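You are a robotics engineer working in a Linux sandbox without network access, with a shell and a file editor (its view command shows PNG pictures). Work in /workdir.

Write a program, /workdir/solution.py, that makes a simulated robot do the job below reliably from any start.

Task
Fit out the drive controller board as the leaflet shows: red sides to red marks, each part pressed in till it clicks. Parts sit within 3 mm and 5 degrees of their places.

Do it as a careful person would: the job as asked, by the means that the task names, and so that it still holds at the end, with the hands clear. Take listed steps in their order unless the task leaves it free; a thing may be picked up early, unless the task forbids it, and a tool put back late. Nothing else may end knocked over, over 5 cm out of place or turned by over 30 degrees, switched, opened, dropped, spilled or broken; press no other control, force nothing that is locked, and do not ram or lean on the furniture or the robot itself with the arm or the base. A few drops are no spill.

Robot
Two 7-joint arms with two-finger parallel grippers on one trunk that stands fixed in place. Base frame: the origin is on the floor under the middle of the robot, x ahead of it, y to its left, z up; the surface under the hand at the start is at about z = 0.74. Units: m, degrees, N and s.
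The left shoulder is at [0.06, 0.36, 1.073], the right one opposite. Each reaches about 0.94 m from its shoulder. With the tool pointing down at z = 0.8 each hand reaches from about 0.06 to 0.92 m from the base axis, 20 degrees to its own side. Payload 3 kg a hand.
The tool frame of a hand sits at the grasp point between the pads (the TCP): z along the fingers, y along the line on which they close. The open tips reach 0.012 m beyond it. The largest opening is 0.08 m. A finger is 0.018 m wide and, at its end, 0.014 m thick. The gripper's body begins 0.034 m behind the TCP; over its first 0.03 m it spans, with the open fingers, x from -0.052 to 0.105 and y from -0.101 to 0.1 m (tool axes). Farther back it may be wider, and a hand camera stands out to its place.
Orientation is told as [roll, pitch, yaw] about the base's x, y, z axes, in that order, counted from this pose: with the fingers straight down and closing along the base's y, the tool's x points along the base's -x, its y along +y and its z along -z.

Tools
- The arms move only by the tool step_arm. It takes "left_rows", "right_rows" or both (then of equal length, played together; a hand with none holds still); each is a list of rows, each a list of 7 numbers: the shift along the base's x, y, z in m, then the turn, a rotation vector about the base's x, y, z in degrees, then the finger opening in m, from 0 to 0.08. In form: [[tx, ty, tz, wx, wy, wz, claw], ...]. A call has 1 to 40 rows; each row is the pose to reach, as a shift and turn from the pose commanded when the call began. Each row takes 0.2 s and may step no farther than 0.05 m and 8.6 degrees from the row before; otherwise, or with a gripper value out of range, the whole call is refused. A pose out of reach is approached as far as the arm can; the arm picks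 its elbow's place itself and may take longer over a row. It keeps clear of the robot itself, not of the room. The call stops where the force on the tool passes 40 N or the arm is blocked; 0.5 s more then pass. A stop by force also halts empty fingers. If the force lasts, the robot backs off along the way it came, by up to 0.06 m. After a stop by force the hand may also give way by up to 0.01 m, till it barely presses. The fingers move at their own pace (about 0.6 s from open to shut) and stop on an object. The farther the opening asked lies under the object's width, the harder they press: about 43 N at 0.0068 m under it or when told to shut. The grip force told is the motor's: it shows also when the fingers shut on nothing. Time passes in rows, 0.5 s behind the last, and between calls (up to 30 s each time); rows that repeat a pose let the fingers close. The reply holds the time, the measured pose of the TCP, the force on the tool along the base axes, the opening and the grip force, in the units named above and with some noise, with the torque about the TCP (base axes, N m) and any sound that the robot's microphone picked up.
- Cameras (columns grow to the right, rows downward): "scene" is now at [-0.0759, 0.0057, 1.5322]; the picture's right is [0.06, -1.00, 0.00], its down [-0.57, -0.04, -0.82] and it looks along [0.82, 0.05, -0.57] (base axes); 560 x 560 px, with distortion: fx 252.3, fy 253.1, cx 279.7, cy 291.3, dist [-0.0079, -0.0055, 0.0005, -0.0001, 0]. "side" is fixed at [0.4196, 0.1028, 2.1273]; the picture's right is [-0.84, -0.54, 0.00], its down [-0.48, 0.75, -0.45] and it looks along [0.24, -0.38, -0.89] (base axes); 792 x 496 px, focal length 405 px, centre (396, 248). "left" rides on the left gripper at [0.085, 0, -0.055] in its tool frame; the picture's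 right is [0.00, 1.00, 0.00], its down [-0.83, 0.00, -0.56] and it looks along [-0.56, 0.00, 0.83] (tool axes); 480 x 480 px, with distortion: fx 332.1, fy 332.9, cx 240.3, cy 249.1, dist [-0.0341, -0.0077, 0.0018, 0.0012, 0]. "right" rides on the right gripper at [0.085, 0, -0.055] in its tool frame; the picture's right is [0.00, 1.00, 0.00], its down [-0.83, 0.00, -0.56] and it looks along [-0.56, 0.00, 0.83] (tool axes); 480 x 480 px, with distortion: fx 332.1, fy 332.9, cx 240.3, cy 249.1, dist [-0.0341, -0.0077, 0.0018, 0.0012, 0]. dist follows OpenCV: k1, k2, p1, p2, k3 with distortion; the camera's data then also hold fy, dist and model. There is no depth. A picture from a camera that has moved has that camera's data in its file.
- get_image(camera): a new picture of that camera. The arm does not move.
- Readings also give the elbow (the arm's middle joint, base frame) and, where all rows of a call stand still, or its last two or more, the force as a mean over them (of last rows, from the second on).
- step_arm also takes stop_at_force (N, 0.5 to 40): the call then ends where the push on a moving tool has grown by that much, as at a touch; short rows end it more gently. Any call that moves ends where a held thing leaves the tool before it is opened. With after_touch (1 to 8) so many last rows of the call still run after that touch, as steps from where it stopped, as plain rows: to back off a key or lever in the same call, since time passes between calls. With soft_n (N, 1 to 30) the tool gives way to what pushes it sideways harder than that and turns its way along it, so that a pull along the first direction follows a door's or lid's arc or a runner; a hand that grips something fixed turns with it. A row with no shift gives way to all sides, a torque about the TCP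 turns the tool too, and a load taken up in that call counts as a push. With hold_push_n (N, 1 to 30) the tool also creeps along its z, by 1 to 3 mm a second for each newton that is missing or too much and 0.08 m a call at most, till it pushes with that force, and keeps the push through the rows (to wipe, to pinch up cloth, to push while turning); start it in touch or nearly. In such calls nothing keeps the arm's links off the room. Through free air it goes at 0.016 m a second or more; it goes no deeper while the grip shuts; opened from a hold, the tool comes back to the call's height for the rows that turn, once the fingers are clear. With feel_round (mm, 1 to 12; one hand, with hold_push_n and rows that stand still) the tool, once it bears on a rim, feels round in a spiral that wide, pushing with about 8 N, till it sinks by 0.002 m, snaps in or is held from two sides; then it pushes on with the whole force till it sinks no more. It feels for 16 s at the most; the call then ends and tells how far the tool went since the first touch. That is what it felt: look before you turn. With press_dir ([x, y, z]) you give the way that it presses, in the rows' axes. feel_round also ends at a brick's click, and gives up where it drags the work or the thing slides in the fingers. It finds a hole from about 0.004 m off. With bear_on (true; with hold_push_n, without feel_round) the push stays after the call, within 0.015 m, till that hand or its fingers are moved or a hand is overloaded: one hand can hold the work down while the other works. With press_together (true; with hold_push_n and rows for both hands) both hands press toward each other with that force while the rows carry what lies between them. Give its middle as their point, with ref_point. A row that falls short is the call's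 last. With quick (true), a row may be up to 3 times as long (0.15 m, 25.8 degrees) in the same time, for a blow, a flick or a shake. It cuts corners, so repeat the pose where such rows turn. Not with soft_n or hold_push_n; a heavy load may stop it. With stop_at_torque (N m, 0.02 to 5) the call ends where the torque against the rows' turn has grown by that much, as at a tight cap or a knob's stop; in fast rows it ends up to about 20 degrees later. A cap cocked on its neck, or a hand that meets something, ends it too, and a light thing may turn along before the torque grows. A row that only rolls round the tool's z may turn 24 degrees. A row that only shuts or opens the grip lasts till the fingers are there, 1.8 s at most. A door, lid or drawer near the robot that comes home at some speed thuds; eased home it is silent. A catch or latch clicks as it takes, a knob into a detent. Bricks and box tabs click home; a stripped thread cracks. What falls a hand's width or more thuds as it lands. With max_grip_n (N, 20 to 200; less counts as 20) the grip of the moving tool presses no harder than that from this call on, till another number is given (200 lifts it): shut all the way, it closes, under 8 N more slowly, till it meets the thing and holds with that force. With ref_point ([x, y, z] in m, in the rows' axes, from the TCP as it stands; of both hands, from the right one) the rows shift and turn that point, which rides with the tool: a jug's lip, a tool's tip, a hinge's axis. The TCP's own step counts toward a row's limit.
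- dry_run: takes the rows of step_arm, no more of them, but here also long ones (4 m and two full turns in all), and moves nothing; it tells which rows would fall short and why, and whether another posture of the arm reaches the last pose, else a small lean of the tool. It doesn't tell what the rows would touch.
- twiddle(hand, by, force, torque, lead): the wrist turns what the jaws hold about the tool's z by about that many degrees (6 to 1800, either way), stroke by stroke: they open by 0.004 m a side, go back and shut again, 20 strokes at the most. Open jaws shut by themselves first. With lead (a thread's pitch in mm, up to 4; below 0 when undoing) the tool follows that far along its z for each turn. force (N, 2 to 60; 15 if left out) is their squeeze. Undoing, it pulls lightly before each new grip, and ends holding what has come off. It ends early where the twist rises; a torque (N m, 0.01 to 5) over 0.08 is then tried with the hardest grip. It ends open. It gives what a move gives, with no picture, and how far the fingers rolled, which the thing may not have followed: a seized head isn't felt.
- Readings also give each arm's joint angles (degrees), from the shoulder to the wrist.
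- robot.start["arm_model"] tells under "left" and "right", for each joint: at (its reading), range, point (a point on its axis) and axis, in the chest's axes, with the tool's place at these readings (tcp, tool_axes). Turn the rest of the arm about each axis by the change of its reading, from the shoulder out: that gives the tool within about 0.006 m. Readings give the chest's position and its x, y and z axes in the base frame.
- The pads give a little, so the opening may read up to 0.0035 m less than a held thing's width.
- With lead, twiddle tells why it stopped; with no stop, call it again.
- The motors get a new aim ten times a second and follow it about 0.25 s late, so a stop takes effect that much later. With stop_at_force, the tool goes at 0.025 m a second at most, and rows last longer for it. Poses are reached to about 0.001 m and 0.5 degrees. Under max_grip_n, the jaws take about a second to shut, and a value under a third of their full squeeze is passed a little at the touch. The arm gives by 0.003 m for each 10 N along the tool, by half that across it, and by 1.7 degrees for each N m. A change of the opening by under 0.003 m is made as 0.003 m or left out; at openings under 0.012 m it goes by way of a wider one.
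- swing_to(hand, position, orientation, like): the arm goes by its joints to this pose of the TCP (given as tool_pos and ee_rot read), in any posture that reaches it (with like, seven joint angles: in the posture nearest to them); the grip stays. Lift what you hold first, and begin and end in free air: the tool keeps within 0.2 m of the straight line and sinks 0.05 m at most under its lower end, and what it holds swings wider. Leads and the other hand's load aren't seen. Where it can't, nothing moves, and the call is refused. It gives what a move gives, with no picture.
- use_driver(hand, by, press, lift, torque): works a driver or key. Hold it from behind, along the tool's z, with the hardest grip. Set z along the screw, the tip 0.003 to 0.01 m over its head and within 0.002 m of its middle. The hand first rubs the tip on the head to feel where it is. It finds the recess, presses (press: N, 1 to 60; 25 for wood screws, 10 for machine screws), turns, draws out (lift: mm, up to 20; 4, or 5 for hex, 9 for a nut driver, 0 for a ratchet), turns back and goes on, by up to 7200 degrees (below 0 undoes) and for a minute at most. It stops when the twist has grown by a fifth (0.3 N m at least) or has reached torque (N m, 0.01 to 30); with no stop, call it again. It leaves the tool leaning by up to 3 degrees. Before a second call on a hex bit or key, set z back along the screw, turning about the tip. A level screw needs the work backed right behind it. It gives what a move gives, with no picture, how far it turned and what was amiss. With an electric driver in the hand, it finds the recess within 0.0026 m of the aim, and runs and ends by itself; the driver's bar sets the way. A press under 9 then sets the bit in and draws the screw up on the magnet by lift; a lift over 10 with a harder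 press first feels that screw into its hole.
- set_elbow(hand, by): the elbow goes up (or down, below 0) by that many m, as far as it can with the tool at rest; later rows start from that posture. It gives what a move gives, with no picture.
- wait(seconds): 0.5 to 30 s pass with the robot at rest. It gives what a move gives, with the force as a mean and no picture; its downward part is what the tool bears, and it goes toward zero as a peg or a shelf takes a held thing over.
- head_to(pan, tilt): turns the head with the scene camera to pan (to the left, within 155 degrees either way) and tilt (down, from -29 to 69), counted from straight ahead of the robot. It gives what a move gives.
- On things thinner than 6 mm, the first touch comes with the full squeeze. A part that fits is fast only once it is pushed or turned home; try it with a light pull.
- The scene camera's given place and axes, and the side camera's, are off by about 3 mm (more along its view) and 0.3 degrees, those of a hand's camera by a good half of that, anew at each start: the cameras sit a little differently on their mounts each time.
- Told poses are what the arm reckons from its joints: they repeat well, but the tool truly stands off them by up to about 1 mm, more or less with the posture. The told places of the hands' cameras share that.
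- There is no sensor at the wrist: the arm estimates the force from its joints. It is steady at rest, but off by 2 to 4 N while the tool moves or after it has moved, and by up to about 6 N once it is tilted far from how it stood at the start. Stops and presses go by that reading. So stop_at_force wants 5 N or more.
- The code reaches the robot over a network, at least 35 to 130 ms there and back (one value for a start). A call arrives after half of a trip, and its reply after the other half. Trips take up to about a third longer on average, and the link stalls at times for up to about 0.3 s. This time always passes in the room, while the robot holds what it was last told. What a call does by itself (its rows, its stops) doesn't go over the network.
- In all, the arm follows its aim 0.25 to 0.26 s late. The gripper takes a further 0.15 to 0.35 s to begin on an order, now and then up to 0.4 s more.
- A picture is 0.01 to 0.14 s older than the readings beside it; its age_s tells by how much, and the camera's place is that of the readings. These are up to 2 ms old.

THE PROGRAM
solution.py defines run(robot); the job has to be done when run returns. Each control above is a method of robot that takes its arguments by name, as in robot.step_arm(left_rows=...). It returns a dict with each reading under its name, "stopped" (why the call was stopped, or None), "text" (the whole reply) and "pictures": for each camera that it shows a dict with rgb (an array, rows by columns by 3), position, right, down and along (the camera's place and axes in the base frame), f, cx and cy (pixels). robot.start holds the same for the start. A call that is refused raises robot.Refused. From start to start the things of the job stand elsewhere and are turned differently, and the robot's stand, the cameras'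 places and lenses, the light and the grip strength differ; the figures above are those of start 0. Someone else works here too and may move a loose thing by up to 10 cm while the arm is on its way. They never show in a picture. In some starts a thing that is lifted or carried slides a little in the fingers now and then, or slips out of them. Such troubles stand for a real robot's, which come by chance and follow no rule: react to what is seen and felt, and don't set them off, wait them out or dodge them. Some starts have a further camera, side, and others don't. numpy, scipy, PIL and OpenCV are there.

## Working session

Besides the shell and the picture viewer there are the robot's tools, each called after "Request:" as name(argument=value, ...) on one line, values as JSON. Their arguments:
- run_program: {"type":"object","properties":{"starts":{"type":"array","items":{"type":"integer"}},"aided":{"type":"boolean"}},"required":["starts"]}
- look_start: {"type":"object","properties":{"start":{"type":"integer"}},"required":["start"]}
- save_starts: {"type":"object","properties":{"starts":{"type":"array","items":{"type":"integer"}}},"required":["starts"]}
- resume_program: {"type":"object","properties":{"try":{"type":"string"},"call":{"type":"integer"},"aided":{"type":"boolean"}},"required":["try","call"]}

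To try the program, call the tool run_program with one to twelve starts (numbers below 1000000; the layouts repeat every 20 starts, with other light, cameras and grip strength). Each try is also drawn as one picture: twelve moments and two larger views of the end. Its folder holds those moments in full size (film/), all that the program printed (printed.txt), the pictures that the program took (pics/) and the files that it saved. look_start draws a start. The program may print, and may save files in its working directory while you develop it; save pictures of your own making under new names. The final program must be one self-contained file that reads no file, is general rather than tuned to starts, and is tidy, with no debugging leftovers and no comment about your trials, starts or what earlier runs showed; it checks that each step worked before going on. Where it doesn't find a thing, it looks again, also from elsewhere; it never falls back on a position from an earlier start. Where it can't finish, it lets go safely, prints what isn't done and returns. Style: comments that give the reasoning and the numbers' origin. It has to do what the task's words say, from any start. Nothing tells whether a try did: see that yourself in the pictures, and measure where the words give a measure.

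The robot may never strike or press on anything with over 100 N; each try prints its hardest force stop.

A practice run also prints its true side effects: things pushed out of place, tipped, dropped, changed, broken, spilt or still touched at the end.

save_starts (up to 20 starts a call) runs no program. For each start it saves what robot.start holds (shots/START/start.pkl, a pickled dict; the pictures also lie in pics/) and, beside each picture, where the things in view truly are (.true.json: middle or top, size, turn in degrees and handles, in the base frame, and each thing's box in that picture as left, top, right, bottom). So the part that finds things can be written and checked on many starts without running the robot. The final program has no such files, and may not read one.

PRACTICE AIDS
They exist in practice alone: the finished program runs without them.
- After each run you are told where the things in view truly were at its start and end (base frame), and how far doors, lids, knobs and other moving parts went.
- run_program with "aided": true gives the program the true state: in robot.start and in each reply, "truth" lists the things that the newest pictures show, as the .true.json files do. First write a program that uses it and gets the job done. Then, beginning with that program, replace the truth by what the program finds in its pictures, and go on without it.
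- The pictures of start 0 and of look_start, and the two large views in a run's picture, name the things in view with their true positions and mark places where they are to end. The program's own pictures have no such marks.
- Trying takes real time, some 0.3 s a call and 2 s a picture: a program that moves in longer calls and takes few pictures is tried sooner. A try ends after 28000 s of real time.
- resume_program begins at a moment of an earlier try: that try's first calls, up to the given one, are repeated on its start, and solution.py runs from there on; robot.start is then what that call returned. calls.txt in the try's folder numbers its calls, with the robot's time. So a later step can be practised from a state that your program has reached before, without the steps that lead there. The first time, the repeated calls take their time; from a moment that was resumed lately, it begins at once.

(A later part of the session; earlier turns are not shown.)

Request:
run_program(starts=[44,45,46,47,48,49,50,51,52,53,54,55], aided=true)

```text
start 44: the program ran to its end; ended at 3168 s after 1413 calls; force stops 1, the hardest at 40 N; side effects: pressed on wally- with the arm or base; picture: runs/015_start44/film.png
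truly, at the start (base frame, m): drive controller board middle [0.697, -0.065, 0.769], turned -89.0 degrees; purple driver module middle [0.763, 0.221, 0.761], turned -89.0 degrees; green terminal block middle [0.827, 0.222, 0.762], turned -89.0 degrees; purple driver module middle [0.763, 0.179, 0.761], turned -89.0 degrees; green terminal block middle [0.827, 0.18, 0.762], turned -89.0 degrees; purple driver module middle [0.764, 0.137, 0.761], turned -89.0 degrees; green terminal block middle [0.828, 0.138, 0.762], turned -89.0 degrees; purple driver module middle [0.764, 0.095, 0.761], turned -89.0 degrees; green terminal block middle [0.829, 0.096, 0.762], turned -89.0 degrees; orange terminal block middle [0.835, -0.348, 0.762], turned -89.0 degrees; red fuse middle [0.831, -0.223, 0.763], turned -89.0 degrees; blue fuse middle [0.832, -0.261, 0.763], turned -89.0 degrees; yellow fuse middle [0.832, -0.299, 0.763], turned -89.0 degrees; blue processor module middle [0.703, 0.196, 0.758], turned -89.0 degrees; black radio module middle [0.704, 0.115, 0.758], turned -89.0 degrees; grey relay middle [0.764, -0.244, 0.77], turned -89.0 degrees
truly, at the end (base frame, m): drive controller board middle [0.697, -0.065, 0.769], turned -89.0 degrees; purple driver module middle [0.763, 0.221, 0.761], turned -89.0 degrees; green terminal block middle [0.856, 0.285, 0.746], turned -152.0 degrees; purple driver module middle [0.763, 0.179, 0.761], turned -89.0 degrees; green terminal block middle [0.827, 0.18, 0.762], turned -89.0 degrees; purple driver module middle [0.764, 0.137, 0.761], turned -89.0 degrees; green terminal block middle [0.828, 0.138, 0.762], turned -89.0 degrees; purple driver module middle [0.764, 0.095, 0.761], turned -89.0 degrees; green terminal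 block middle [0.829, 0.096, 0.762], turned -89.0 degrees; orange terminal block middle [0.835, -0.348, 0.762], turned -89.0 degrees; red fuse middle [0.722, -0.127, 0.78], turned 91.0 degrees; blue fuse middle [0.832, -0.261, 0.763], turned -89.0 degrees; yellow fuse middle [0.832, -0.299, 0.763], turned -89.0 degrees; blue processor module middle [0.703, 0.196, 0.758], turned -89.0 degrees; black radio module middle [0.572, 0.108, 0.747], turned -106.0 degrees; grey relay middle [0.764, -0.244, 0.77], turned -89.0 degrees
[3, 9, 12, 16] ['FAILED MOTOR 3 there is no way to grip the part', 'FAILED RADIO the hand met something on its way', 'FAILED RELAY 1 the hand met something on its way'] real 5702 s, 1413 calls; MOTOR 3:fingdidnotget MOTOR 3:fingdidnotget MOTOR 3:fingdidnotget MOTOR 3:fingdidnotget MOTOR 3:fingdidnotget MOTOR 3:fingdidnotget MOTOR 3:thernowaygrip MOTOR 3:fingdidnotget MOTOR 3:thernowaygrip MOTOR 3:thernowaygrip MOTOR 3:thernowaygrip MOTOR 3:thernowaygrip MOTOR 3:thernowaygrip MOTOR 3:thernowaygrip MOTOR 3:thernowaygrip MOTOR 3:thernowaygrip MOTOR 3:thernowaygrip MOTOR 3:thernowaygrip MOTO

start 45: the program ran to its end; ended at 1799 s after 864 calls; force stops 0; side effects: none; picture: runs/015_start45/film.png
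truly, at the start (base frame, m): drive controller board middle [0.692, -0.055, 0.769], turned -90.0 degrees; purple driver module middle [0.762, 0.23, 0.761], turned -90.0 degrees; green terminal block middle [0.826, 0.23, 0.762], turned -90.0 degrees; purple driver module middle [0.762, 0.188, 0.761], turned -90.0 degrees; green terminal block middle [0.826, 0.188, 0.762], turned -90.0 degrees; purple driver module middle [0.762, 0.146, 0.761], turned -90.0 degrees; green terminal block middle [0.826, 0.146, 0.762], turned -90.0 degrees; purple driver module middle [0.762, 0.104, 0.761], turned -90.0 degrees; green terminal block middle [0.826, 0.104, 0.762], turned -90.0 degrees; orange terminal block middle [0.826, -0.34, 0.762], turned -90.0 degrees; red fuse middle [0.824, -0.215, 0.763], turned -90.0 degrees; blue fuse middle [0.824, -0.253, 0.763], turned -90.0 degrees; yellow fuse middle [0.824, -0.291, 0.763], turned -90.0 degrees; blue processor module middle [0.702, 0.205, 0.758], turned -90.0 degrees; black radio module middle [0.702, 0.125, 0.758], turned -90.0 degrees; grey relay middle [0.757, -0.235, 0.77], turned -90.0 degrees
truly, at the end (base frame, m): drive controller board middle [0.692, -0.055, 0.769], turned -90.0 degrees; purple driver module middle [0.762, 0.23, 0.761], turned -90.0 degrees; green terminal block middle [0.754, 0.035, 0.779], turned -90.0 degrees; purple driver module middle [0.762, 0.188, 0.761], turned -90.0 degrees; green terminal block middle [0.826, 0.188, 0.762], turned -90.0 degrees; purple driver module middle [0.762, 0.146, 0.761], turned -90.0 degrees; green terminal block middle [0.826, 0.146, 0.762], turned -90.0 degrees; purple driver module middle [0.764, 0.104, 0.761], turned -100.0 degrees; green terminal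 block middle [0.826, 0.104, 0.762], turned -90.0 degrees; orange terminal block middle [0.826, -0.34, 0.762], turned -90.0 degrees; red fuse middle [0.824, -0.215, 0.763], turned -90.0 degrees; blue fuse middle [0.716, -0.139, 0.78], turned 89.0 degrees; yellow fuse middle [0.824, -0.291, 0.763], turned -90.0 degrees; blue processor module middle [0.702, 0.205, 0.758], turned -90.0 degrees; black radio module middle [0.676, -0.041, 0.777], turned -90.0 degrees; grey relay middle [0.676, -0.099, 0.787], turned -90.0 degrees
[1, 10, 12, 16] ok real 3639 s, 864 calls; RADIO:slipoutfing RADIO:slipoutfing

start 46: the program ran to its end; ended at 814 s after 409 calls; force stops 0; side effects: none; picture: runs/015_start46/film.png
truly, at the start (base frame, m): drive controller board middle [0.693, -0.047, 0.769], turned -90.0 degrees; purple driver module middle [0.764, 0.237, 0.761], turned -90.0 degrees; green terminal block middle [0.828, 0.237, 0.762], turned -90.0 degrees; purple driver module middle [0.764, 0.195, 0.761], turned -90.0 degrees; green terminal block middle [0.828, 0.195, 0.762], turned -90.0 degrees; purple driver module middle [0.764, 0.153, 0.761], turned -90.0 degrees; green terminal block middle [0.828, 0.153, 0.762], turned -90.0 degrees; purple driver module middle [0.763, 0.111, 0.761], turned -90.0 degrees; green terminal block middle [0.828, 0.111, 0.762], turned -90.0 degrees; orange terminal block middle [0.826, -0.333, 0.762], turned -90.0 degrees; red fuse middle [0.825, -0.208, 0.763], turned -90.0 degrees; blue fuse middle [0.824, -0.246, 0.763], turned -90.0 degrees; yellow fuse middle [0.824, -0.284, 0.763], turned -90.0 degrees; blue processor module middle [0.704, 0.213, 0.758], turned -90.0 degrees; black radio module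 middle [0.704, 0.133, 0.758], turned -90.0 degrees; grey relay middle [0.758, -0.228, 0.77], turned -90.0 degrees
truly, at the end (base frame, m): drive controller board middle [0.693, -0.047, 0.769], turned -90.0 degrees; purple driver module middle [0.764, 0.237, 0.761], turned -90.0 degrees; green terminal block middle [0.755, -0.038, 0.779], turned -90.0 degrees; purple driver module middle [0.715, -0.037, 0.78], turned -90.0 degrees; green terminal block middle [0.828, 0.195, 0.762], turned -90.0 degrees; purple driver module middle [0.764, 0.153, 0.761], turned -90.0 degrees; green terminal block middle [0.828, 0.153, 0.762], turned -90.0 degrees; purple driver module middle [0.764, 0.111, 0.761], turned -90.0 degrees; green terminal block middle [0.828, 0.111, 0.762], turned -90.0 degrees; orange terminal block middle [0.827, -0.333, 0.762], turned -90.0 degrees; red fuse middle [0.717, -0.109, 0.78], turned -91.0 degrees; blue fuse middle [0.825, -0.246, 0.763], turned -90.0 degrees; yellow fuse middle [0.825, -0.284, 0.763], turned -90.0 degrees; blue processor module middle [0.704, 0.213, 0.758], turned -90.0 degrees; black radio module middle [0.704, 0.133, 0.758], turned -90.0 degrees; grey relay middle [0.677, -0.137, 0.787], turned -90.0 degrees
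[3, 7, 9, 17] ok real 1991 s, 409 calls;

start 47: the program ran to its end; ended at 692 s after 371 calls; force stops 0; side effects: none; picture: runs/015_start47/film.png
truly, at the start (base frame, m): drive controller board middle [0.692, -0.055, 0.769], turned -90.0 degrees; purple driver module middle [0.762, 0.23, 0.761], turned -90.0 degrees; green terminal block middle [0.826, 0.23, 0.762], turned -90.0 degrees; purple driver module middle [0.762, 0.188, 0.761], turned -90.0 degrees; green terminal block middle [0.826, 0.188, 0.762], turned -90.0 degrees; purple driver module middle [0.762, 0.146, 0.761], turned -90.0 degrees; green terminal block middle [0.826, 0.146, 0.762], turned -90.0 degrees; purple driver module middle [0.762, 0.104, 0.761], turned -90.0 degrees; green terminal block middle [0.826, 0.104, 0.762], turned -90.0 degrees; orange terminal block middle [0.826, -0.34, 0.762], turned -90.0 degrees; red fuse middle [0.824, -0.215, 0.763], turned -90.0 degrees; blue fuse middle [0.824, -0.253, 0.763], turned -90.0 degrees; yellow fuse middle [0.824, -0.291, 0.763], turned -90.0 degrees; blue processor module middle [0.702, 0.206, 0.758], turned -90.0 degrees; black radio module middle [0.702, 0.125, 0.758], turned -90.0 degrees; grey relay middle [0.757, -0.235, 0.77], turned -90.0 degrees
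truly, at the end (base frame, m): drive controller board middle [0.692, -0.055, 0.769], turned -90.0 degrees; purple driver module middle [0.762, 0.23, 0.761], turned -90.0 degrees; green terminal block middle [0.826, 0.23, 0.762], turned -90.0 degrees; purple driver module middle [0.762, 0.188, 0.761], turned -90.0 degrees; green terminal block middle [0.826, 0.188, 0.762], turned -90.0 degrees; purple driver module middle [0.762, 0.146, 0.761], turned -90.0 degrees; green terminal block middle [0.754, -0.085, 0.779], turned -90.0 degrees; purple driver module middle [0.762, 0.104, 0.761], turned -90.0 degrees; green terminal block middle [0.826, 0.104, 0.762], turned -90.0 degrees; orange terminal block middle [0.826, -0.34, 0.762], turned -90.0 degrees; red fuse middle [0.824, -0.215, 0.763], turned -90.0 degrees; blue fuse middle [0.716, -0.139, 0.781], turned -90.0 degrees; yellow fuse middle [0.824, -0.291, 0.763], turned -90.0 degrees; blue processor module middle [0.702, 0.206, 0.758], turned -90.0 degrees; black radio module middle [0.702, 0.125, 0.758], turned -90.0 degrees; grey relay middle [0.676, -0.099, 0.787], turned -90.0 degrees
[4, 10, 15, 16] ok real 1899 s, 371 calls;

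start 48: the program ran to its end; ended at 3159 s after 1478 calls; force stops 3, the hardest at 40 N; side effects: none; picture: runs/015_start48/film.png
truly, at the start (base frame, m): drive controller board middle [0.692, -0.055, 0.769], turned -90.0 degrees; purple driver module middle [0.762, 0.23, 0.761], turned -90.0 degrees; green terminal block middle [0.826, 0.23, 0.762], turned -90.0 degrees; purple driver module middle [0.762, 0.188, 0.761], turned -90.0 degrees; green terminal block middle [0.826, 0.188, 0.762], turned -90.0 degrees; purple driver module middle [0.762, 0.146, 0.761], turned -90.0 degrees; green terminal block middle [0.826, 0.146, 0.762], turned -90.0 degrees; purple driver module middle [0.762, 0.104, 0.761], turned -90.0 degrees; green terminal block middle [0.826, 0.104, 0.762], turned -90.0 degrees; orange terminal block middle [0.826, -0.34, 0.762], turned -90.0 degrees; red fuse middle [0.824, -0.215, 0.763], turned -90.0 degrees; blue fuse middle [0.824, -0.253, 0.763], turned -90.0 degrees; yellow fuse middle [0.824, -0.291, 0.763], turned -90.0 degrees; blue processor module middle [0.702, 0.206, 0.758], turned -90.0 degrees; black radio module middle [0.702, 0.125, 0.758], turned -90.0 degrees; grey relay middle [0.757, -0.235, 0.77], turned -90.0 degrees
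truly, at the end (base frame, m): drive controller board middle [0.691, -0.056, 0.769], turned -90.0 degrees; green terminal block middle [0.753, -0.086, 0.779], turned -91.0 degrees; green terminal block middle [0.621, -0.118, 0.774], turned -42.0 degrees; green terminal block middle [0.725, -0.108, 0.776], turned 0.0 degrees; orange terminal block middle [0.824, -0.341, 0.762], turned -90.0 degrees; red fuse middle [0.827, -0.275, 0.762], turned -90.0 degrees; blue fuse middle [0.822, -0.254, 0.763], turned -90.0 degrees; yellow fuse middle [0.822, -0.292, 0.763], turned -90.0 degrees; blue processor module middle [0.701, 0.205, 0.758], turned -90.0 degrees; black radio module middle [0.638, -0.158, 0.774], turned -60.0 degrees; grey relay middle [0.755, -0.236, 0.77], turned -90.0 degrees; grey relay middle [0.675, -0.146, 0.787], turned -90.0 degrees; teal display module middle [0.641, 0.164, 0.758], turned -90.0 degrees; white gyro module middle [0.685, -0.236, 0.757], turned -90.0 degrees; black speed knob middle [0.685, -0.301, 0.759], turned -90.0 degrees; module parts board middle [0.731, -0.056, 0.751], turned -90.0 degrees
[4, 9, 12, 17] ['FAILED 10 A there is no way to grip the part', 'FAILED RADIO the fingers did not get to the part'] real 5713 s, 1478 calls; 10 A:gripmiss 10 A:notitssock 10 A:fingdidnotget 10 A:fingdidnotget 10 A:fingdidnotget 10 A:fingdidnotget 10 A:fingdidnotget 10 A:doesnotgo 10 A:gripmiss 10 A:thernowaygrip 10 A:thernowaygrip 10 A:thernowaygrip 10 A:thernowaygrip 10 A:thernowaygrip 10 A:thernowaygrip 10 A:thernowaygrip 10 A:thernowaygrip 10 A:thernowaygrip 10 A:thernowaygrip RADIO:fingdidnotget RADIO:fingdidnotget RADIO:fingdidnot

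start 49: the program ran to its end; ended at 795 s after 394 calls; force stops 1, the hardest at 40 N; side effects: none; picture: runs/015_start49/film.png
truly, at the start (base frame, m): drive controller board middle [0.692, -0.055, 0.769], turned -90.0 degrees; purple driver module middle [0.762, 0.23, 0.761], turned -90.0 degrees; green terminal block middle [0.826, 0.23, 0.762], turned -90.0 degrees; purple driver module middle [0.762, 0.188, 0.761], turned -90.0 degrees; green terminal block middle [0.826, 0.188, 0.762], turned -90.0 degrees; purple driver module middle [0.762, 0.146, 0.761], turned -90.0 degrees; green terminal block middle [0.826, 0.146, 0.762], turned -90.0 degrees; purple driver module middle [0.762, 0.104, 0.761], turned -90.0 degrees; green terminal block middle [0.826, 0.104, 0.762], turned -90.0 degrees; orange terminal block middle [0.826, -0.34, 0.762], turned -90.0 degrees; red fuse middle [0.824, -0.215, 0.763], turned -90.0 degrees; blue fuse middle [0.824, -0.253, 0.763], turned -90.0 degrees; yellow fuse middle [0.824, -0.291, 0.763], turned -90.0 degrees; blue processor module middle [0.702, 0.205, 0.758], turned -90.0 degrees; black radio module middle [0.702, 0.125, 0.758], turned -90.0 degrees; grey relay middle [0.757, -0.235, 0.77], turned -90.0 degrees
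truly, at the end (base frame, m): drive controller board middle [0.692, -0.055, 0.769], turned -90.0 degrees; purple driver module middle [0.762, 0.23, 0.761], turned -90.0 degrees; green terminal block middle [0.826, 0.23, 0.762], turned -90.0 degrees; purple driver module middle [0.762, 0.188, 0.761], turned -90.0 degrees; green terminal block middle [0.754, -0.005, 0.779], turned -90.0 degrees; purple driver module middle [0.714, -0.005, 0.779], turned -90.0 degrees; green terminal block middle [0.826, 0.146, 0.762], turned -90.0 degrees; purple driver module middle [0.762, 0.104, 0.761], turned -90.0 degrees; green terminal block middle [0.826, 0.104, 0.762], turned -90.0 degrees; orange terminal block middle [0.826, -0.34, 0.762], turned -90.0 degrees; red fuse middle [0.824, -0.215, 0.763], turned -90.0 degrees; blue fuse middle [0.824, -0.253, 0.763], turned -90.0 degrees; blue processor module middle [0.702, 0.205, 0.758], turned -90.0 degrees; black radio module middle [0.702, 0.125, 0.758], turned -90.0 degrees; grey relay middle [0.676, -0.145, 0.788], turned -90.0 degrees; grey relay middle [0.757, -0.295, 0.77], turned -90.0 degrees
[2, 6, 11, 17] ok real 2161 s, 394 calls;

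start 50: the program ran to its end; ended at 2119 s after 1134 calls; force stops 3, the hardest at 40 N; side effects: pressed on wally- with the arm or base; picture: runs/015_start50/film.png
truly, at the start (base frame, m): drive controller board middle [0.694, -0.068, 0.769], turned -90.0 degrees; purple driver module middle [0.763, 0.218, 0.761], turned -90.0 degrees; green terminal block middle [0.827, 0.218, 0.762], turned -90.0 degrees; purple driver module middle [0.763, 0.176, 0.761], turned -90.0 degrees; green terminal block middle [0.827, 0.176, 0.762], turned -90.0 degrees; purple driver module middle [0.763, 0.134, 0.761], turned -90.0 degrees; green terminal block middle [0.827, 0.134, 0.762], turned -90.0 degrees; purple driver module middle [0.763, 0.092, 0.761], turned -90.0 degrees; green terminal block middle [0.828, 0.092, 0.762], turned -90.0 degrees; orange terminal block middle [0.83, -0.352, 0.762], turned -90.0 degrees; red fuse middle [0.827, -0.227, 0.763], turned -90.0 degrees; blue fuse middle [0.827, -0.265, 0.763], turned -90.0 degrees; yellow fuse middle [0.827, -0.303, 0.763], turned -90.0 degrees; blue processor module middle [0.703, 0.193, 0.758], turned -90.0 degrees; black radio module middle [0.703, 0.112, 0.758], turned -90.0 degrees; grey relay middle [0.76, -0.247, 0.77], turned -90.0 degrees
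truly, at the end (base frame, m): drive controller board middle [0.694, -0.068, 0.769], turned -90.0 degrees; purple driver module middle [0.763, 0.218, 0.761], turned -90.0 degrees; green terminal block middle [0.756, -0.057, 0.779], turned -89.0 degrees; purple driver module middle [0.763, 0.176, 0.761], turned -90.0 degrees; green terminal block middle [0.827, 0.176, 0.762], turned -90.0 degrees; purple driver module middle [0.763, 0.134, 0.761], turned -90.0 degrees; green terminal block middle [0.828, 0.134, 0.762], turned -90.0 degrees; purple driver module middle [0.764, 0.092, 0.761], turned -90.0 degrees; green terminal block middle [0.828, 0.092, 0.762], turned -90.0 degrees; orange terminal block middle [0.83, -0.352, 0.762], turned -90.0 degrees; red fuse middle [0.827, -0.227, 0.763], turned -90.0 degrees; yellow fuse middle [0.827, -0.303, 0.763], turned -90.0 degrees; blue processor module middle [0.703, 0.193, 0.758], turned -90.0 degrees; black radio module middle [0.678, -0.053, 0.777], turned -90.0 degrees; grey relay middle [0.76, -0.247, 0.77], turned -90.0 degrees; grey relay middle [0.801, -0.424, 0.751], turned -89.0 degrees
[3, 10, 12, 16] ['FAILED RELAY 1 the hand met something on its way'] real 3706 s, 1134 calls; RELAY 1:handmetsomeonitsway RELAY 1:handmetsomeonitsway RELAY 1:handmetsomeonitsway RELAY 1:handmetsomeonitsway RELAY 1:handmetsomeonitsway RELAY 1:handmetsomeonitsway RELAY 1:handmetsomeonitsway RELAY 1:SWING RELAY 1:SWING RELAY 1:handdoesnotgetwheritshou RELAY 1:SWING RELAY 1:handdoesnotgetwheritshou RELAY 1:SWING RELAY 1:handdoesnotgetwheritshou RELAY 1:handmetsomeonitsway RELAY 1:handmetsomeon

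start 51: the program ran to its end; ended at 2212 s after 1079 calls; force stops 1, the hardest at 41 N; side effects: none; picture: runs/015_start51/film.png
truly, at the start (base frame, m): drive controller board middle [0.692, -0.055, 0.769], turned -90.0 degrees; purple driver module middle [0.762, 0.23, 0.761], turned -90.0 degrees; green terminal block middle [0.826, 0.23, 0.762], turned -90.0 degrees; purple driver module middle [0.762, 0.188, 0.761], turned -90.0 degrees; green terminal block middle [0.826, 0.188, 0.762], turned -90.0 degrees; purple driver module middle [0.762, 0.146, 0.761], turned -90.0 degrees; green terminal block middle [0.826, 0.146, 0.762], turned -90.0 degrees; purple driver module middle [0.762, 0.104, 0.761], turned -90.0 degrees; green terminal block middle [0.826, 0.104, 0.762], turned -90.0 degrees; orange terminal block middle [0.826, -0.34, 0.762], turned -90.0 degrees; red fuse middle [0.824, -0.215, 0.763], turned -90.0 degrees; blue fuse middle [0.824, -0.253, 0.763], turned -90.0 degrees; yellow fuse middle [0.824, -0.291, 0.763], turned -90.0 degrees; blue processor module middle [0.702, 0.205, 0.758], turned -90.0 degrees; black radio module middle [0.702, 0.125, 0.758], turned -90.0 degrees; grey relay middle [0.757, -0.235, 0.77], turned -90.0 degrees
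truly, at the end (base frame, m): drive controller board middle [0.693, -0.055, 0.769], turned -90.0 degrees; purple driver module middle [0.763, 0.23, 0.761], turned -90.0 degrees; green terminal block middle [0.827, 0.23, 0.762], turned -90.0 degrees; purple driver module middle [0.763, 0.188, 0.761], turned -90.0 degrees; green terminal block middle [0.827, 0.188, 0.762], turned -90.0 degrees; purple driver module middle [0.763, 0.146, 0.761], turned -90.0 degrees; green terminal block middle [0.827, 0.146, 0.762], turned -90.0 degrees; purple driver module middle [0.763, 0.104, 0.761], turned -90.0 degrees; green terminal block middle [0.827, 0.104, 0.762], turned -90.0 degrees; orange terminal block middle [0.755, -0.139, 0.779], turned -91.0 degrees; red fuse middle [0.825, -0.215, 0.763], turned -90.0 degrees; blue fuse middle [0.717, -0.139, 0.78], turned 90.0 degrees; yellow fuse middle [0.825, -0.291, 0.763], turned -90.0 degrees; blue processor module middle [0.703, 0.206, 0.758], turned -90.0 degrees; black radio module middle [0.703, 0.125, 0.758], turned -90.0 degrees; grey relay middle [0.677, -0.145, 0.787], turned -90.0 degrees
[0, 10, 15, 17] ok real 4489 s, 1079 calls; PACK:fingdidnotget PACK:fingdidnotget PACK:fingdidnotget PACK:fingdidnotget PACK:fingdidnotget PACK:fingdidnotget PACK:fingdidnotget PACK:fingdidnotget PACK:fingdidnotget PACK:fingdidnotget PACK:fingdidnotget PACK:thernowaygrip PACK:thernowaygrip PACK:thernowaygrip 15 A:doesnotclic 15 A:doesnotclic 15 A:doesnotclic 15 A:doesnotclic 15 A:doesnotclic 15 A:doesnotclic

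start 52: the program ran to its end; ended at 551 s after 299 calls; force stops 0; side effects: none; picture: runs/015_start52/film.png
truly, at the start (base frame, m): drive controller board middle [0.694, -0.05, 0.769], turned -88.0 degrees; purple driver module middle [0.756, 0.237, 0.761], turned -88.0 degrees; green terminal block middle [0.82, 0.239, 0.762], turned -88.0 degrees; purple driver module middle [0.757, 0.195, 0.761], turned -88.0 degrees; green terminal block middle [0.821, 0.197, 0.762], turned -88.0 degrees; purple driver module middle [0.758, 0.153, 0.761], turned -88.0 degrees; green terminal block middle [0.823, 0.155, 0.762], turned -88.0 degrees; purple driver module middle [0.76, 0.111, 0.761], turned -88.0 degrees; green terminal block middle [0.824, 0.113, 0.762], turned -88.0 degrees; orange terminal block middle [0.836, -0.331, 0.762], turned -88.0 degrees; red fuse middle [0.831, -0.206, 0.763], turned -88.0 degrees; blue fuse middle [0.832, -0.244, 0.763], turned -88.0 degrees; yellow fuse middle [0.833, -0.282, 0.763], turned -88.0 degrees; blue processor module middle [0.697, 0.211, 0.758], turned -88.0 degrees; black radio module middle [0.699, 0.13, 0.758], turned -88.0 degrees; grey relay middle [0.764, -0.228, 0.77], turned -88.0 degrees
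truly, at the end (base frame, m): drive controller board middle [0.694, -0.048, 0.769], turned -88.0 degrees; green terminal block middle [0.756, -0.037, 0.779], turned -89.0 degrees; purple driver module middle [0.758, 0.195, 0.761], turned -88.0 degrees; green terminal block middle [0.822, 0.197, 0.762], turned -88.0 degrees; purple driver module middle [0.759, 0.153, 0.761], turned -88.0 degrees; green terminal block middle [0.823, 0.155, 0.762], turned -88.0 degrees; purple driver module middle [0.76, 0.111, 0.761], turned -88.0 degrees; green terminal block middle [0.824, 0.113, 0.762], turned -88.0 degrees; orange terminal block middle [0.837, -0.331, 0.762], turned -88.0 degrees; red fuse middle [0.831, -0.206, 0.763], turned -88.0 degrees; blue fuse middle [0.832, -0.244, 0.763], turned -88.0 degrees; blue processor module middle [0.697, 0.211, 0.758], turned -88.0 degrees; black radio module middle [0.699, 0.13, 0.758], turned -88.0 degrees; grey relay middle [0.765, -0.228, 0.77], turned -88.0 degrees; grey relay middle [0.681, -0.139, 0.787], turned -88.0 degrees; teal display module middle [0.638, 0.169, 0.758], turned -88.0 degrees
[3, 11, 15, 17] ok real 1632 s, 299 calls;

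start 53: the program ran to its end; ended at 995 s after 509 calls; force stops 1, the hardest at 40 N; side effects: none; picture: runs/015_start53/film.png
truly, at the start (base frame, m): drive controller board middle [0.692, -0.055, 0.769], turned -90.0 degrees; purple driver module middle [0.762, 0.23, 0.761], turned -90.0 degrees; green terminal block middle [0.826, 0.23, 0.762], turned -90.0 degrees; purple driver module middle [0.762, 0.188, 0.761], turned -90.0 degrees; green terminal block middle [0.826, 0.188, 0.762], turned -90.0 degrees; purple driver module middle [0.762, 0.146, 0.761], turned -90.0 degrees; green terminal block middle [0.826, 0.146, 0.762], turned -90.0 degrees; purple driver module middle [0.762, 0.104, 0.761], turned -90.0 degrees; green terminal block middle [0.826, 0.104, 0.762], turned -90.0 degrees; orange terminal block middle [0.826, -0.34, 0.762], turned -90.0 degrees; red fuse middle [0.824, -0.215, 0.763], turned -90.0 degrees; blue fuse middle [0.824, -0.253, 0.763], turned -90.0 degrees; yellow fuse middle [0.824, -0.291, 0.763], turned -90.0 degrees; blue processor module middle [0.702, 0.205, 0.758], turned -90.0 degrees; black radio module middle [0.702, 0.125, 0.758], turned -90.0 degrees; grey relay middle [0.757, -0.235, 0.77], turned -90.0 degrees
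truly, at the end (base frame, m): drive controller board middle [0.692, -0.055, 0.769], turned -90.0 degrees; purple driver module middle [0.714, -0.005, 0.779], turned -90.0 degrees; green terminal block middle [0.826, 0.23, 0.762], turned -90.0 degrees; purple driver module middle [0.762, 0.188, 0.761], turned -90.0 degrees; green terminal block middle [0.754, -0.085, 0.779], turned -90.0 degrees; purple driver module middle [0.762, 0.146, 0.761], turned -90.0 degrees; green terminal block middle [0.826, 0.146, 0.762], turned -90.0 degrees; purple driver module middle [0.762, 0.104, 0.761], turned -90.0 degrees; green terminal block middle [0.826, 0.104, 0.762], turned -90.0 degrees; orange terminal block middle [0.826, -0.34, 0.762], turned -90.0 degrees; red fuse middle [0.824, -0.215, 0.763], turned -90.0 degrees; blue fuse middle [0.717, -0.139, 0.78], turned -90.0 degrees; yellow fuse middle [0.824, -0.291, 0.763], turned -90.0 degrees; blue processor module middle [0.702, 0.206, 0.758], turned -90.0 degrees; black radio module middle [0.702, 0.125, 0.758], turned -90.0 degrees; grey relay middle [0.757, -0.235, 0.77], turned -90.0 degrees
[4, 6, 10, 17] ok real 2401 s, 509 calls; RELAY 2:doesnotclic

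start 54: the program ran to its end; ended at 1360 s after 672 calls; force stops 1, the hardest at 40 N; side effects: none; picture: runs/015_start54/film.png
truly, at the start (base frame, m): drive controller board middle [0.692, -0.055, 0.769], turned -90.0 degrees; purple driver module middle [0.762, 0.23, 0.761], turned -90.0 degrees; green terminal block middle [0.826, 0.23, 0.762], turned -90.0 degrees; purple driver module middle [0.762, 0.188, 0.761], turned -90.0 degrees; green terminal block middle [0.826, 0.188, 0.762], turned -90.0 degrees; purple driver module middle [0.762, 0.146, 0.761], turned -90.0 degrees; green terminal block middle [0.826, 0.146, 0.762], turned -90.0 degrees; purple driver module middle [0.762, 0.104, 0.761], turned -90.0 degrees; green terminal block middle [0.826, 0.104, 0.762], turned -90.0 degrees; orange terminal block middle [0.826, -0.34, 0.762], turned -90.0 degrees; red fuse middle [0.824, -0.215, 0.763], turned -90.0 degrees; blue fuse middle [0.824, -0.253, 0.763], turned -90.0 degrees; yellow fuse middle [0.824, -0.291, 0.763], turned -90.0 degrees; blue processor module middle [0.702, 0.206, 0.758], turned -90.0 degrees; black radio module middle [0.702, 0.125, 0.758], turned -90.0 degrees; grey relay middle [0.757, -0.235, 0.77], turned -90.0 degrees
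truly, at the end (base frame, m): drive controller board middle [0.692, -0.055, 0.769], turned -90.0 degrees; purple driver module middle [0.714, -0.085, 0.779], turned -90.0 degrees; green terminal block middle [0.754, 0.035, 0.779], turned -90.0 degrees; purple driver module middle [0.762, 0.188, 0.761], turned -90.0 degrees; green terminal block middle [0.826, 0.188, 0.762], turned -90.0 degrees; purple driver module middle [0.762, 0.146, 0.761], turned -90.0 degrees; green terminal block middle [0.826, 0.146, 0.762], turned -90.0 degrees; purple driver module middle [0.762, 0.104, 0.761], turned -90.0 degrees; green terminal block middle [0.826, 0.104, 0.762], turned -90.0 degrees; orange terminal block middle [0.826, -0.34, 0.762], turned -90.0 degrees; red fuse middle [0.824, -0.215, 0.763], turned -90.0 degrees; blue fuse middle [0.824, -0.253, 0.763], turned -90.0 degrees; blue processor module middle [0.702, 0.206, 0.758], turned -90.0 degrees; black radio module middle [0.702, 0.125, 0.758], turned -90.0 degrees; grey relay middle [0.676, -0.099, 0.787], turned -90.0 degrees; grey relay middle [0.728, -0.227, 0.768], turned -91.0 degrees
[1, 8, 11, 16] ok real 2998 s, 672 calls; RELAY 1:fingdidnotget

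start 55: the program ran to its end; ended at 1248 s after 632 calls; force stops 0; side effects: none; picture: runs/015_start55/film.png
truly, at the start (base frame, m): drive controller board middle [0.692, -0.055, 0.769], turned -90.0 degrees; purple driver module middle [0.762, 0.23, 0.761], turned -90.0 degrees; green terminal block middle [0.826, 0.23, 0.762], turned -90.0 degrees; purple driver module middle [0.762, 0.188, 0.761], turned -90.0 degrees; green terminal block middle [0.826, 0.188, 0.762], turned -90.0 degrees; purple driver module middle [0.762, 0.146, 0.761], turned -90.0 degrees; green terminal block middle [0.826, 0.146, 0.762], turned -90.0 degrees; purple driver module middle [0.762, 0.104, 0.761], turned -90.0 degrees; green terminal block middle [0.826, 0.104, 0.762], turned -90.0 degrees; orange terminal block middle [0.826, -0.34, 0.762], turned -90.0 degrees; red fuse middle [0.824, -0.215, 0.763], turned -90.0 degrees; blue fuse middle [0.824, -0.253, 0.763], turned -90.0 degrees; yellow fuse middle [0.824, -0.291, 0.763], turned -90.0 degrees; blue processor module middle [0.702, 0.206, 0.758], turned -90.0 degrees; black radio module middle [0.702, 0.125, 0.758], turned -90.0 degrees; grey relay middle [0.757, -0.235, 0.77], turned -90.0 degrees
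truly, at the end (base frame, m): drive controller board middle [0.692, -0.055, 0.769], turned -90.0 degrees; purple driver module middle [0.714, -0.045, 0.78], turned -90.0 degrees; green terminal block middle [0.826, 0.23, 0.762], turned -90.0 degrees; purple driver module middle [0.762, 0.188, 0.761], turned -90.0 degrees; green terminal block middle [0.754, 0.035, 0.779], turned -90.0 degrees; purple driver module middle [0.762, 0.146, 0.761], turned -90.0 degrees; green terminal block middle [0.826, 0.146, 0.762], turned -90.0 degrees; purple driver module middle [0.762, 0.104, 0.761], turned -90.0 degrees; green terminal block middle [0.826, 0.104, 0.762], turned -90.0 degrees; orange terminal block middle [0.826, -0.34, 0.762], turned -90.0 degrees; red fuse middle [0.824, -0.215, 0.763], turned -90.0 degrees; blue fuse middle [0.716, -0.139, 0.78], turned -90.0 degrees; yellow fuse middle [0.824, -0.291, 0.763], turned -90.0 degrees; blue processor module middle [0.702, 0.206, 0.758], turned -90.0 degrees; black radio module middle [0.702, 0.125, 0.758], turned -90.0 degrees; grey relay middle [0.757, -0.235, 0.77], turned -90.0 degrees
[1, 7, 10, 16] ok real 2866 s, 632 calls;
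```

```bash
cd /workdir && wc -l src/*.py && cat mk.sh && ls runs 2>/dev/null | tail -5; ls
```

```text
  345 src/a_vision.py
  121 src/b_kit.py
  288 src/b_search.py
  212 src/c_arm.py
  199 src/c_plan.py
  530 src/d_job.py
  111 src/z_dev.py
 1806 total
#!/bin/sh
# mk.sh [final | dev/exp.py]
cd /workdir; cat src/[a-y]_*.py > solution.py
[ "$1" = final ] || cat src/z_dev.py $1 >> solution.py
python -m py_compile solution.py
015_start51
015_start52
015_start53
015_start54
015_start55
__pycache__
dev
mk.sh
pics
runs
shots
solution.py
src
src_v1
src_v2
src_v3
src_v4
start0
truth_all.txt
```

```bash
cd /workdir && cat src/c_arm.py
```

```text
# ------------------------------------------------------------------ the arms

TOOL_DOWN = np.diag([-1., 1, -1, 1])
TIP = 12.        # the fingertips lie this far beyond the TCP
WRIST = 207.     # and the wrist this far behind it (arm model)
REACH = 793.     # of the wrist from the shoulder; the arm is straight at about 806
TWIST = 130.     # how far the hand turns outward from the arm's line before its last joint is near its end
SLANT = .17


class Setback(Exception):
    """Something went otherwise than planned; the step goes on with a new look."""

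    def __init__(self, reason, place=None):
        super().__init__(reason)
        self.place = place  # where to look for the part, if that has changed


class OutOfReach(Setback):
    pass


def hand_pose(position, yaw=0.):
    return frame((0, 0, yaw), position) @ TOOL_DOWN


def raised(pose, by):
    return shifted(z=by) @ pose


def at_height(pose, z):
    return raised(pose, z - pose[2, 3])


def lean_of(hand):
    return tilt_of(hand @ TOOL_DOWN)


def skin(spacing, *boxes):
    """Points over the surfaces of boxes, each given by its ranges in x, y and z."""
    points = []
    for ranges in np.array(boxes, float):
        grid = lattice(*(np.linspace(low, high, int((high - low) / spacing) + 2) for low, high in ranges))
        points.append(grid[(grid[..., None] == ranges).any((1, 2))])
    return np.vstack(points)


# In the tool frame: a fingertip with its pad at y = 0, its shank, and the hand's body, cable box, camera
# and wrist. The task gives the outer measures; the others are from the other hand's pictures.
FINGERTIP = skin(4, ((-9, 9), (0, 14), (0, TIP)))
FINGER = np.vstack([FINGERTIP, skin(9, ((-11, 11), (5, 21), (-34, -5)))])
HAND = skin(13, ((-24, 24), (-101, 101), (-46, -34)), ((-52, -40), (-30, 30), (-52, -40)),
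            ((74, 86), (-24, 24), (-53, -41)), ((93, 105), (-24, 24), (-72, -60)), ((-55, 55), (-55, 55), (-87, -75)))


def finger_points(hands, openings, finger=FINGER):
    one = finger + np.multiply.outer(openings / 2, (0, 1, 0))[..., None, :]
    return apply(hands, np.concatenate([one, one * (1, -1, 1)], -2))


class Arm:
    """One arm with its gripper and camera. It keeps track of the commanded pose, as rows count from it."""

    def __init__(self, robot, side):
        self.robot, self.side, self.reply = robot, side, robot.start
        self.aim, self.opening = self.tool, min(self.gap, 80)
        self.outward = 1 if side == 'left' else -1
        self.shoulder = np.array([60., 360. * self.outward, 1073.])
        self.posture = self.read('joint angles').tolist()
        self.mount = None                    # the camera's pose in the tool frame
        self.part, self.held = None, None    # the kind of part in the fingers, and its pose in the tool frame
        self.clicked = False

    def read(self, name):
        return np.array(self.reply[f'{self.side}_{name}'], float)

    @property
    def tool(self):
        turn = Rotation.from_euler('xyz', self.read('ee_rot'), degrees=True).as_rotvec(degrees=True)
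        return frame(turn, self.read('tool_pos') * 1000) @ TOOL_DOWN

    @property
    def gap(self):
        return float(self.read('finger_gap')) * 1000

    @property
    def holds(self):
        return self.opening == 0 and self.gap > 1

    @property
    def load(self):
        return float(self.read('contact_force')[2])

    def reaches(self, poses):
        wrist = poses[..., :3, 3] - WRIST * poses[..., :3, 2] - self.shoulder
        yaw = yaw_of(poses @ TOOL_DOWN)
        twist = self.outward * (yaw - np.degrees(np.arctan2(wrist[..., 1], wrist[..., 0])))
        return (norm(wrist, axis=-1) <= REACH) & (twist < TWIST) & (np.abs(yaw) < 170)

    def hanging(self, pose):
        """How far the hand or the part in it reach under the TCP."""
        points = [finger_points(pose, np.array(self.opening)), apply(pose, HAND)]
        if self.part:
            points.append(apply(pose @ self.held, self.part.shape.corners))
        return pose[2, 3] - np.vstack(points)[:, 2].min()

    def look(self):
        picture = self.robot.get_image(camera=self.side)['pictures'][self.side]
        if self.mount is None:
            told = shifted(*np.array(picture['position']) * 1000)
            axes = np.array([picture['right'], picture['down'], picture['along']]).T
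            told[:3, :3] = Rotation.from_matrix(axes).as_matrix()
            self.mount = inv(self.tool) @ told
        return View(picture, self.tool, self.mount, self.gap)

    def path(self, goals, step, turn=7.):
        """Poses in steps from the commanded one through the goals.

        Turns are counted from the hanging hand, so that the wrist never goes the long way round.
        """
        ends = [np.r_[turn_of(pose @ TOOL_DOWN), pose[:3, 3]] for pose in (self.aim, *goals)]
        poses = []
        for a, b in zip(ends, ends[1:]):
            count = int(np.ceil(max(norm(b[:3] - a[:3]) / turn, norm(b[3:] - a[3:]) / step, 1)))
            poses += [frame(row[:3], row[3:]) @ TOOL_DOWN for row in np.linspace(a, b, count + 1)[1:]]
        return poses

    def rows(self, poses):
        rows, last = [], np.zeros(3)
        for pose in poses:
            turn = turn_of(pose @ inv(self.aim))
            last = min(turn, turn - 360 * unit(turn), key=lambda each: norm(each - last))  # on past half a turn
            rows.append([*(pose[:3, 3] - self.aim[:3, 3]) / 1000, *last, self.opening / 1000])
        return {f'{self.side}_rows': np.array(rows).tolist()}

    def manages(self, *goals):
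        """Whether the robot itself expects to get through these poses."""
        try:
            return 'short' not in self.robot.dry_run(**self.rows(self.path(goals, 150, 20)))['text']
        except self.robot.Refused:
            return False

    def move(self, *goals, opening=None, step=40., rest=1, pressing=False, **options):
        """Goes through these poses and tells whether it got there."""
        if opening is not None:
            self.opening, self.part = float(np.clip(opening, 0, 80)), None
        path = self.path(goals, step)
        path += path[-1:] * rest
        for first in range(0, len(path), 24):  # 24 rows of 7 degrees stay under half a turn
            poses = path[first:first + 24]
            if not self.command(self.robot.step_arm, poses[-1], pressing, **self.rows(poses), **options):
                return False
        return True

    def swing(self, position):
        """Goes by the joints to hang at a position, in the posture that the arm began with."""
        return self.command(self.robot.swing_to, hand_pose(position), hand=self.side, like=self.posture,
                            position=np.divide(position, 1000).tolist(), orientation=[0, 0, 0])

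    def command(self, control, goal, pressing=False, **arguments):
        """Works one of the robot's controls, listens and feels; tells whether the hand got to the goal."""
        gap = self.gap
        try:
            self.reply = control(**arguments)
        except self.robot.Refused as refusal:
            raise OutOfReach(f'a move was refused: {refusal}') from refusal
        self.clicked |= any(sound in self.reply['text'] for sound in ('snap', 'click'))
        # A stop, or a pose out of reach, leaves the command where the hand is.
        off = 0 if pressing else norm((self.tool - goal)[:3, 3])
        halted = self.reply['stopped'] or 'out of reach' in self.reply['text'] or off > 15
        self.aim = self.tool if halted else goal
        if self.part and (self.gap < gap - 2.5 or 'left the tool' in self.reply['text']):
            self.part = None
            raise Setback('the part slipped out of the fingers', self.tool[:3, 3])
        return not halted and off < 4

    def grip(self, opening):
        """Moves only the fingers, and gives them time to get there."""
        self.move(self.aim, opening=opening, rest=3, pressing=True)

    def land(self, goal, point, within):
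        """Comes down to a pose so that a point of the tool frame is within so many mm of its place.

        Every approach ends about 0.3 mm off at random, and friction swallows small corrections.
        So the approach is repeated, less the mean error so far, till one of them ends well.
        """
        spot, bias = apply(goal, point), np.zeros(6)
        for count in range(1, 11):
            aim = shifted(*-bias[3:]) @ turned(goal, -bias[:3], spot)
            if not self.move(raised(aim, 8), aim, step=4):
                break
            error = np.r_[turn_of(self.tool @ inv(goal)), apply(self.tool, point) - spot]
            if norm(error[3:5]) < within * (1 + count / 12) and norm(error[:3]) < .7:
                break
            bias += error / (count + .4)

    def push(self, line, by):
        """Lowers the command along the upright through the pose line.

        Held back by the work, the arm springs: 2 N for each mm that the command runs ahead. It also
        tries to straighten, which would shove the board, so the command slants toward the shoulder.
        """
        z = self.aim[2, 3] - by
        ahead = self.tool[2, 3] - z if self.load > 4 else 0
        inward = unit((self.shoulder - line[:3, 3])[:2])
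        self.move(shifted(*inward * SLANT * max(ahead, 0)) @ at_height(line, z), step=1.5, rest=2, pressing=True)

    def relax(self):
        """Takes the push off without lifting."""
        self.move(self.tool, step=4, pressing=True)
```

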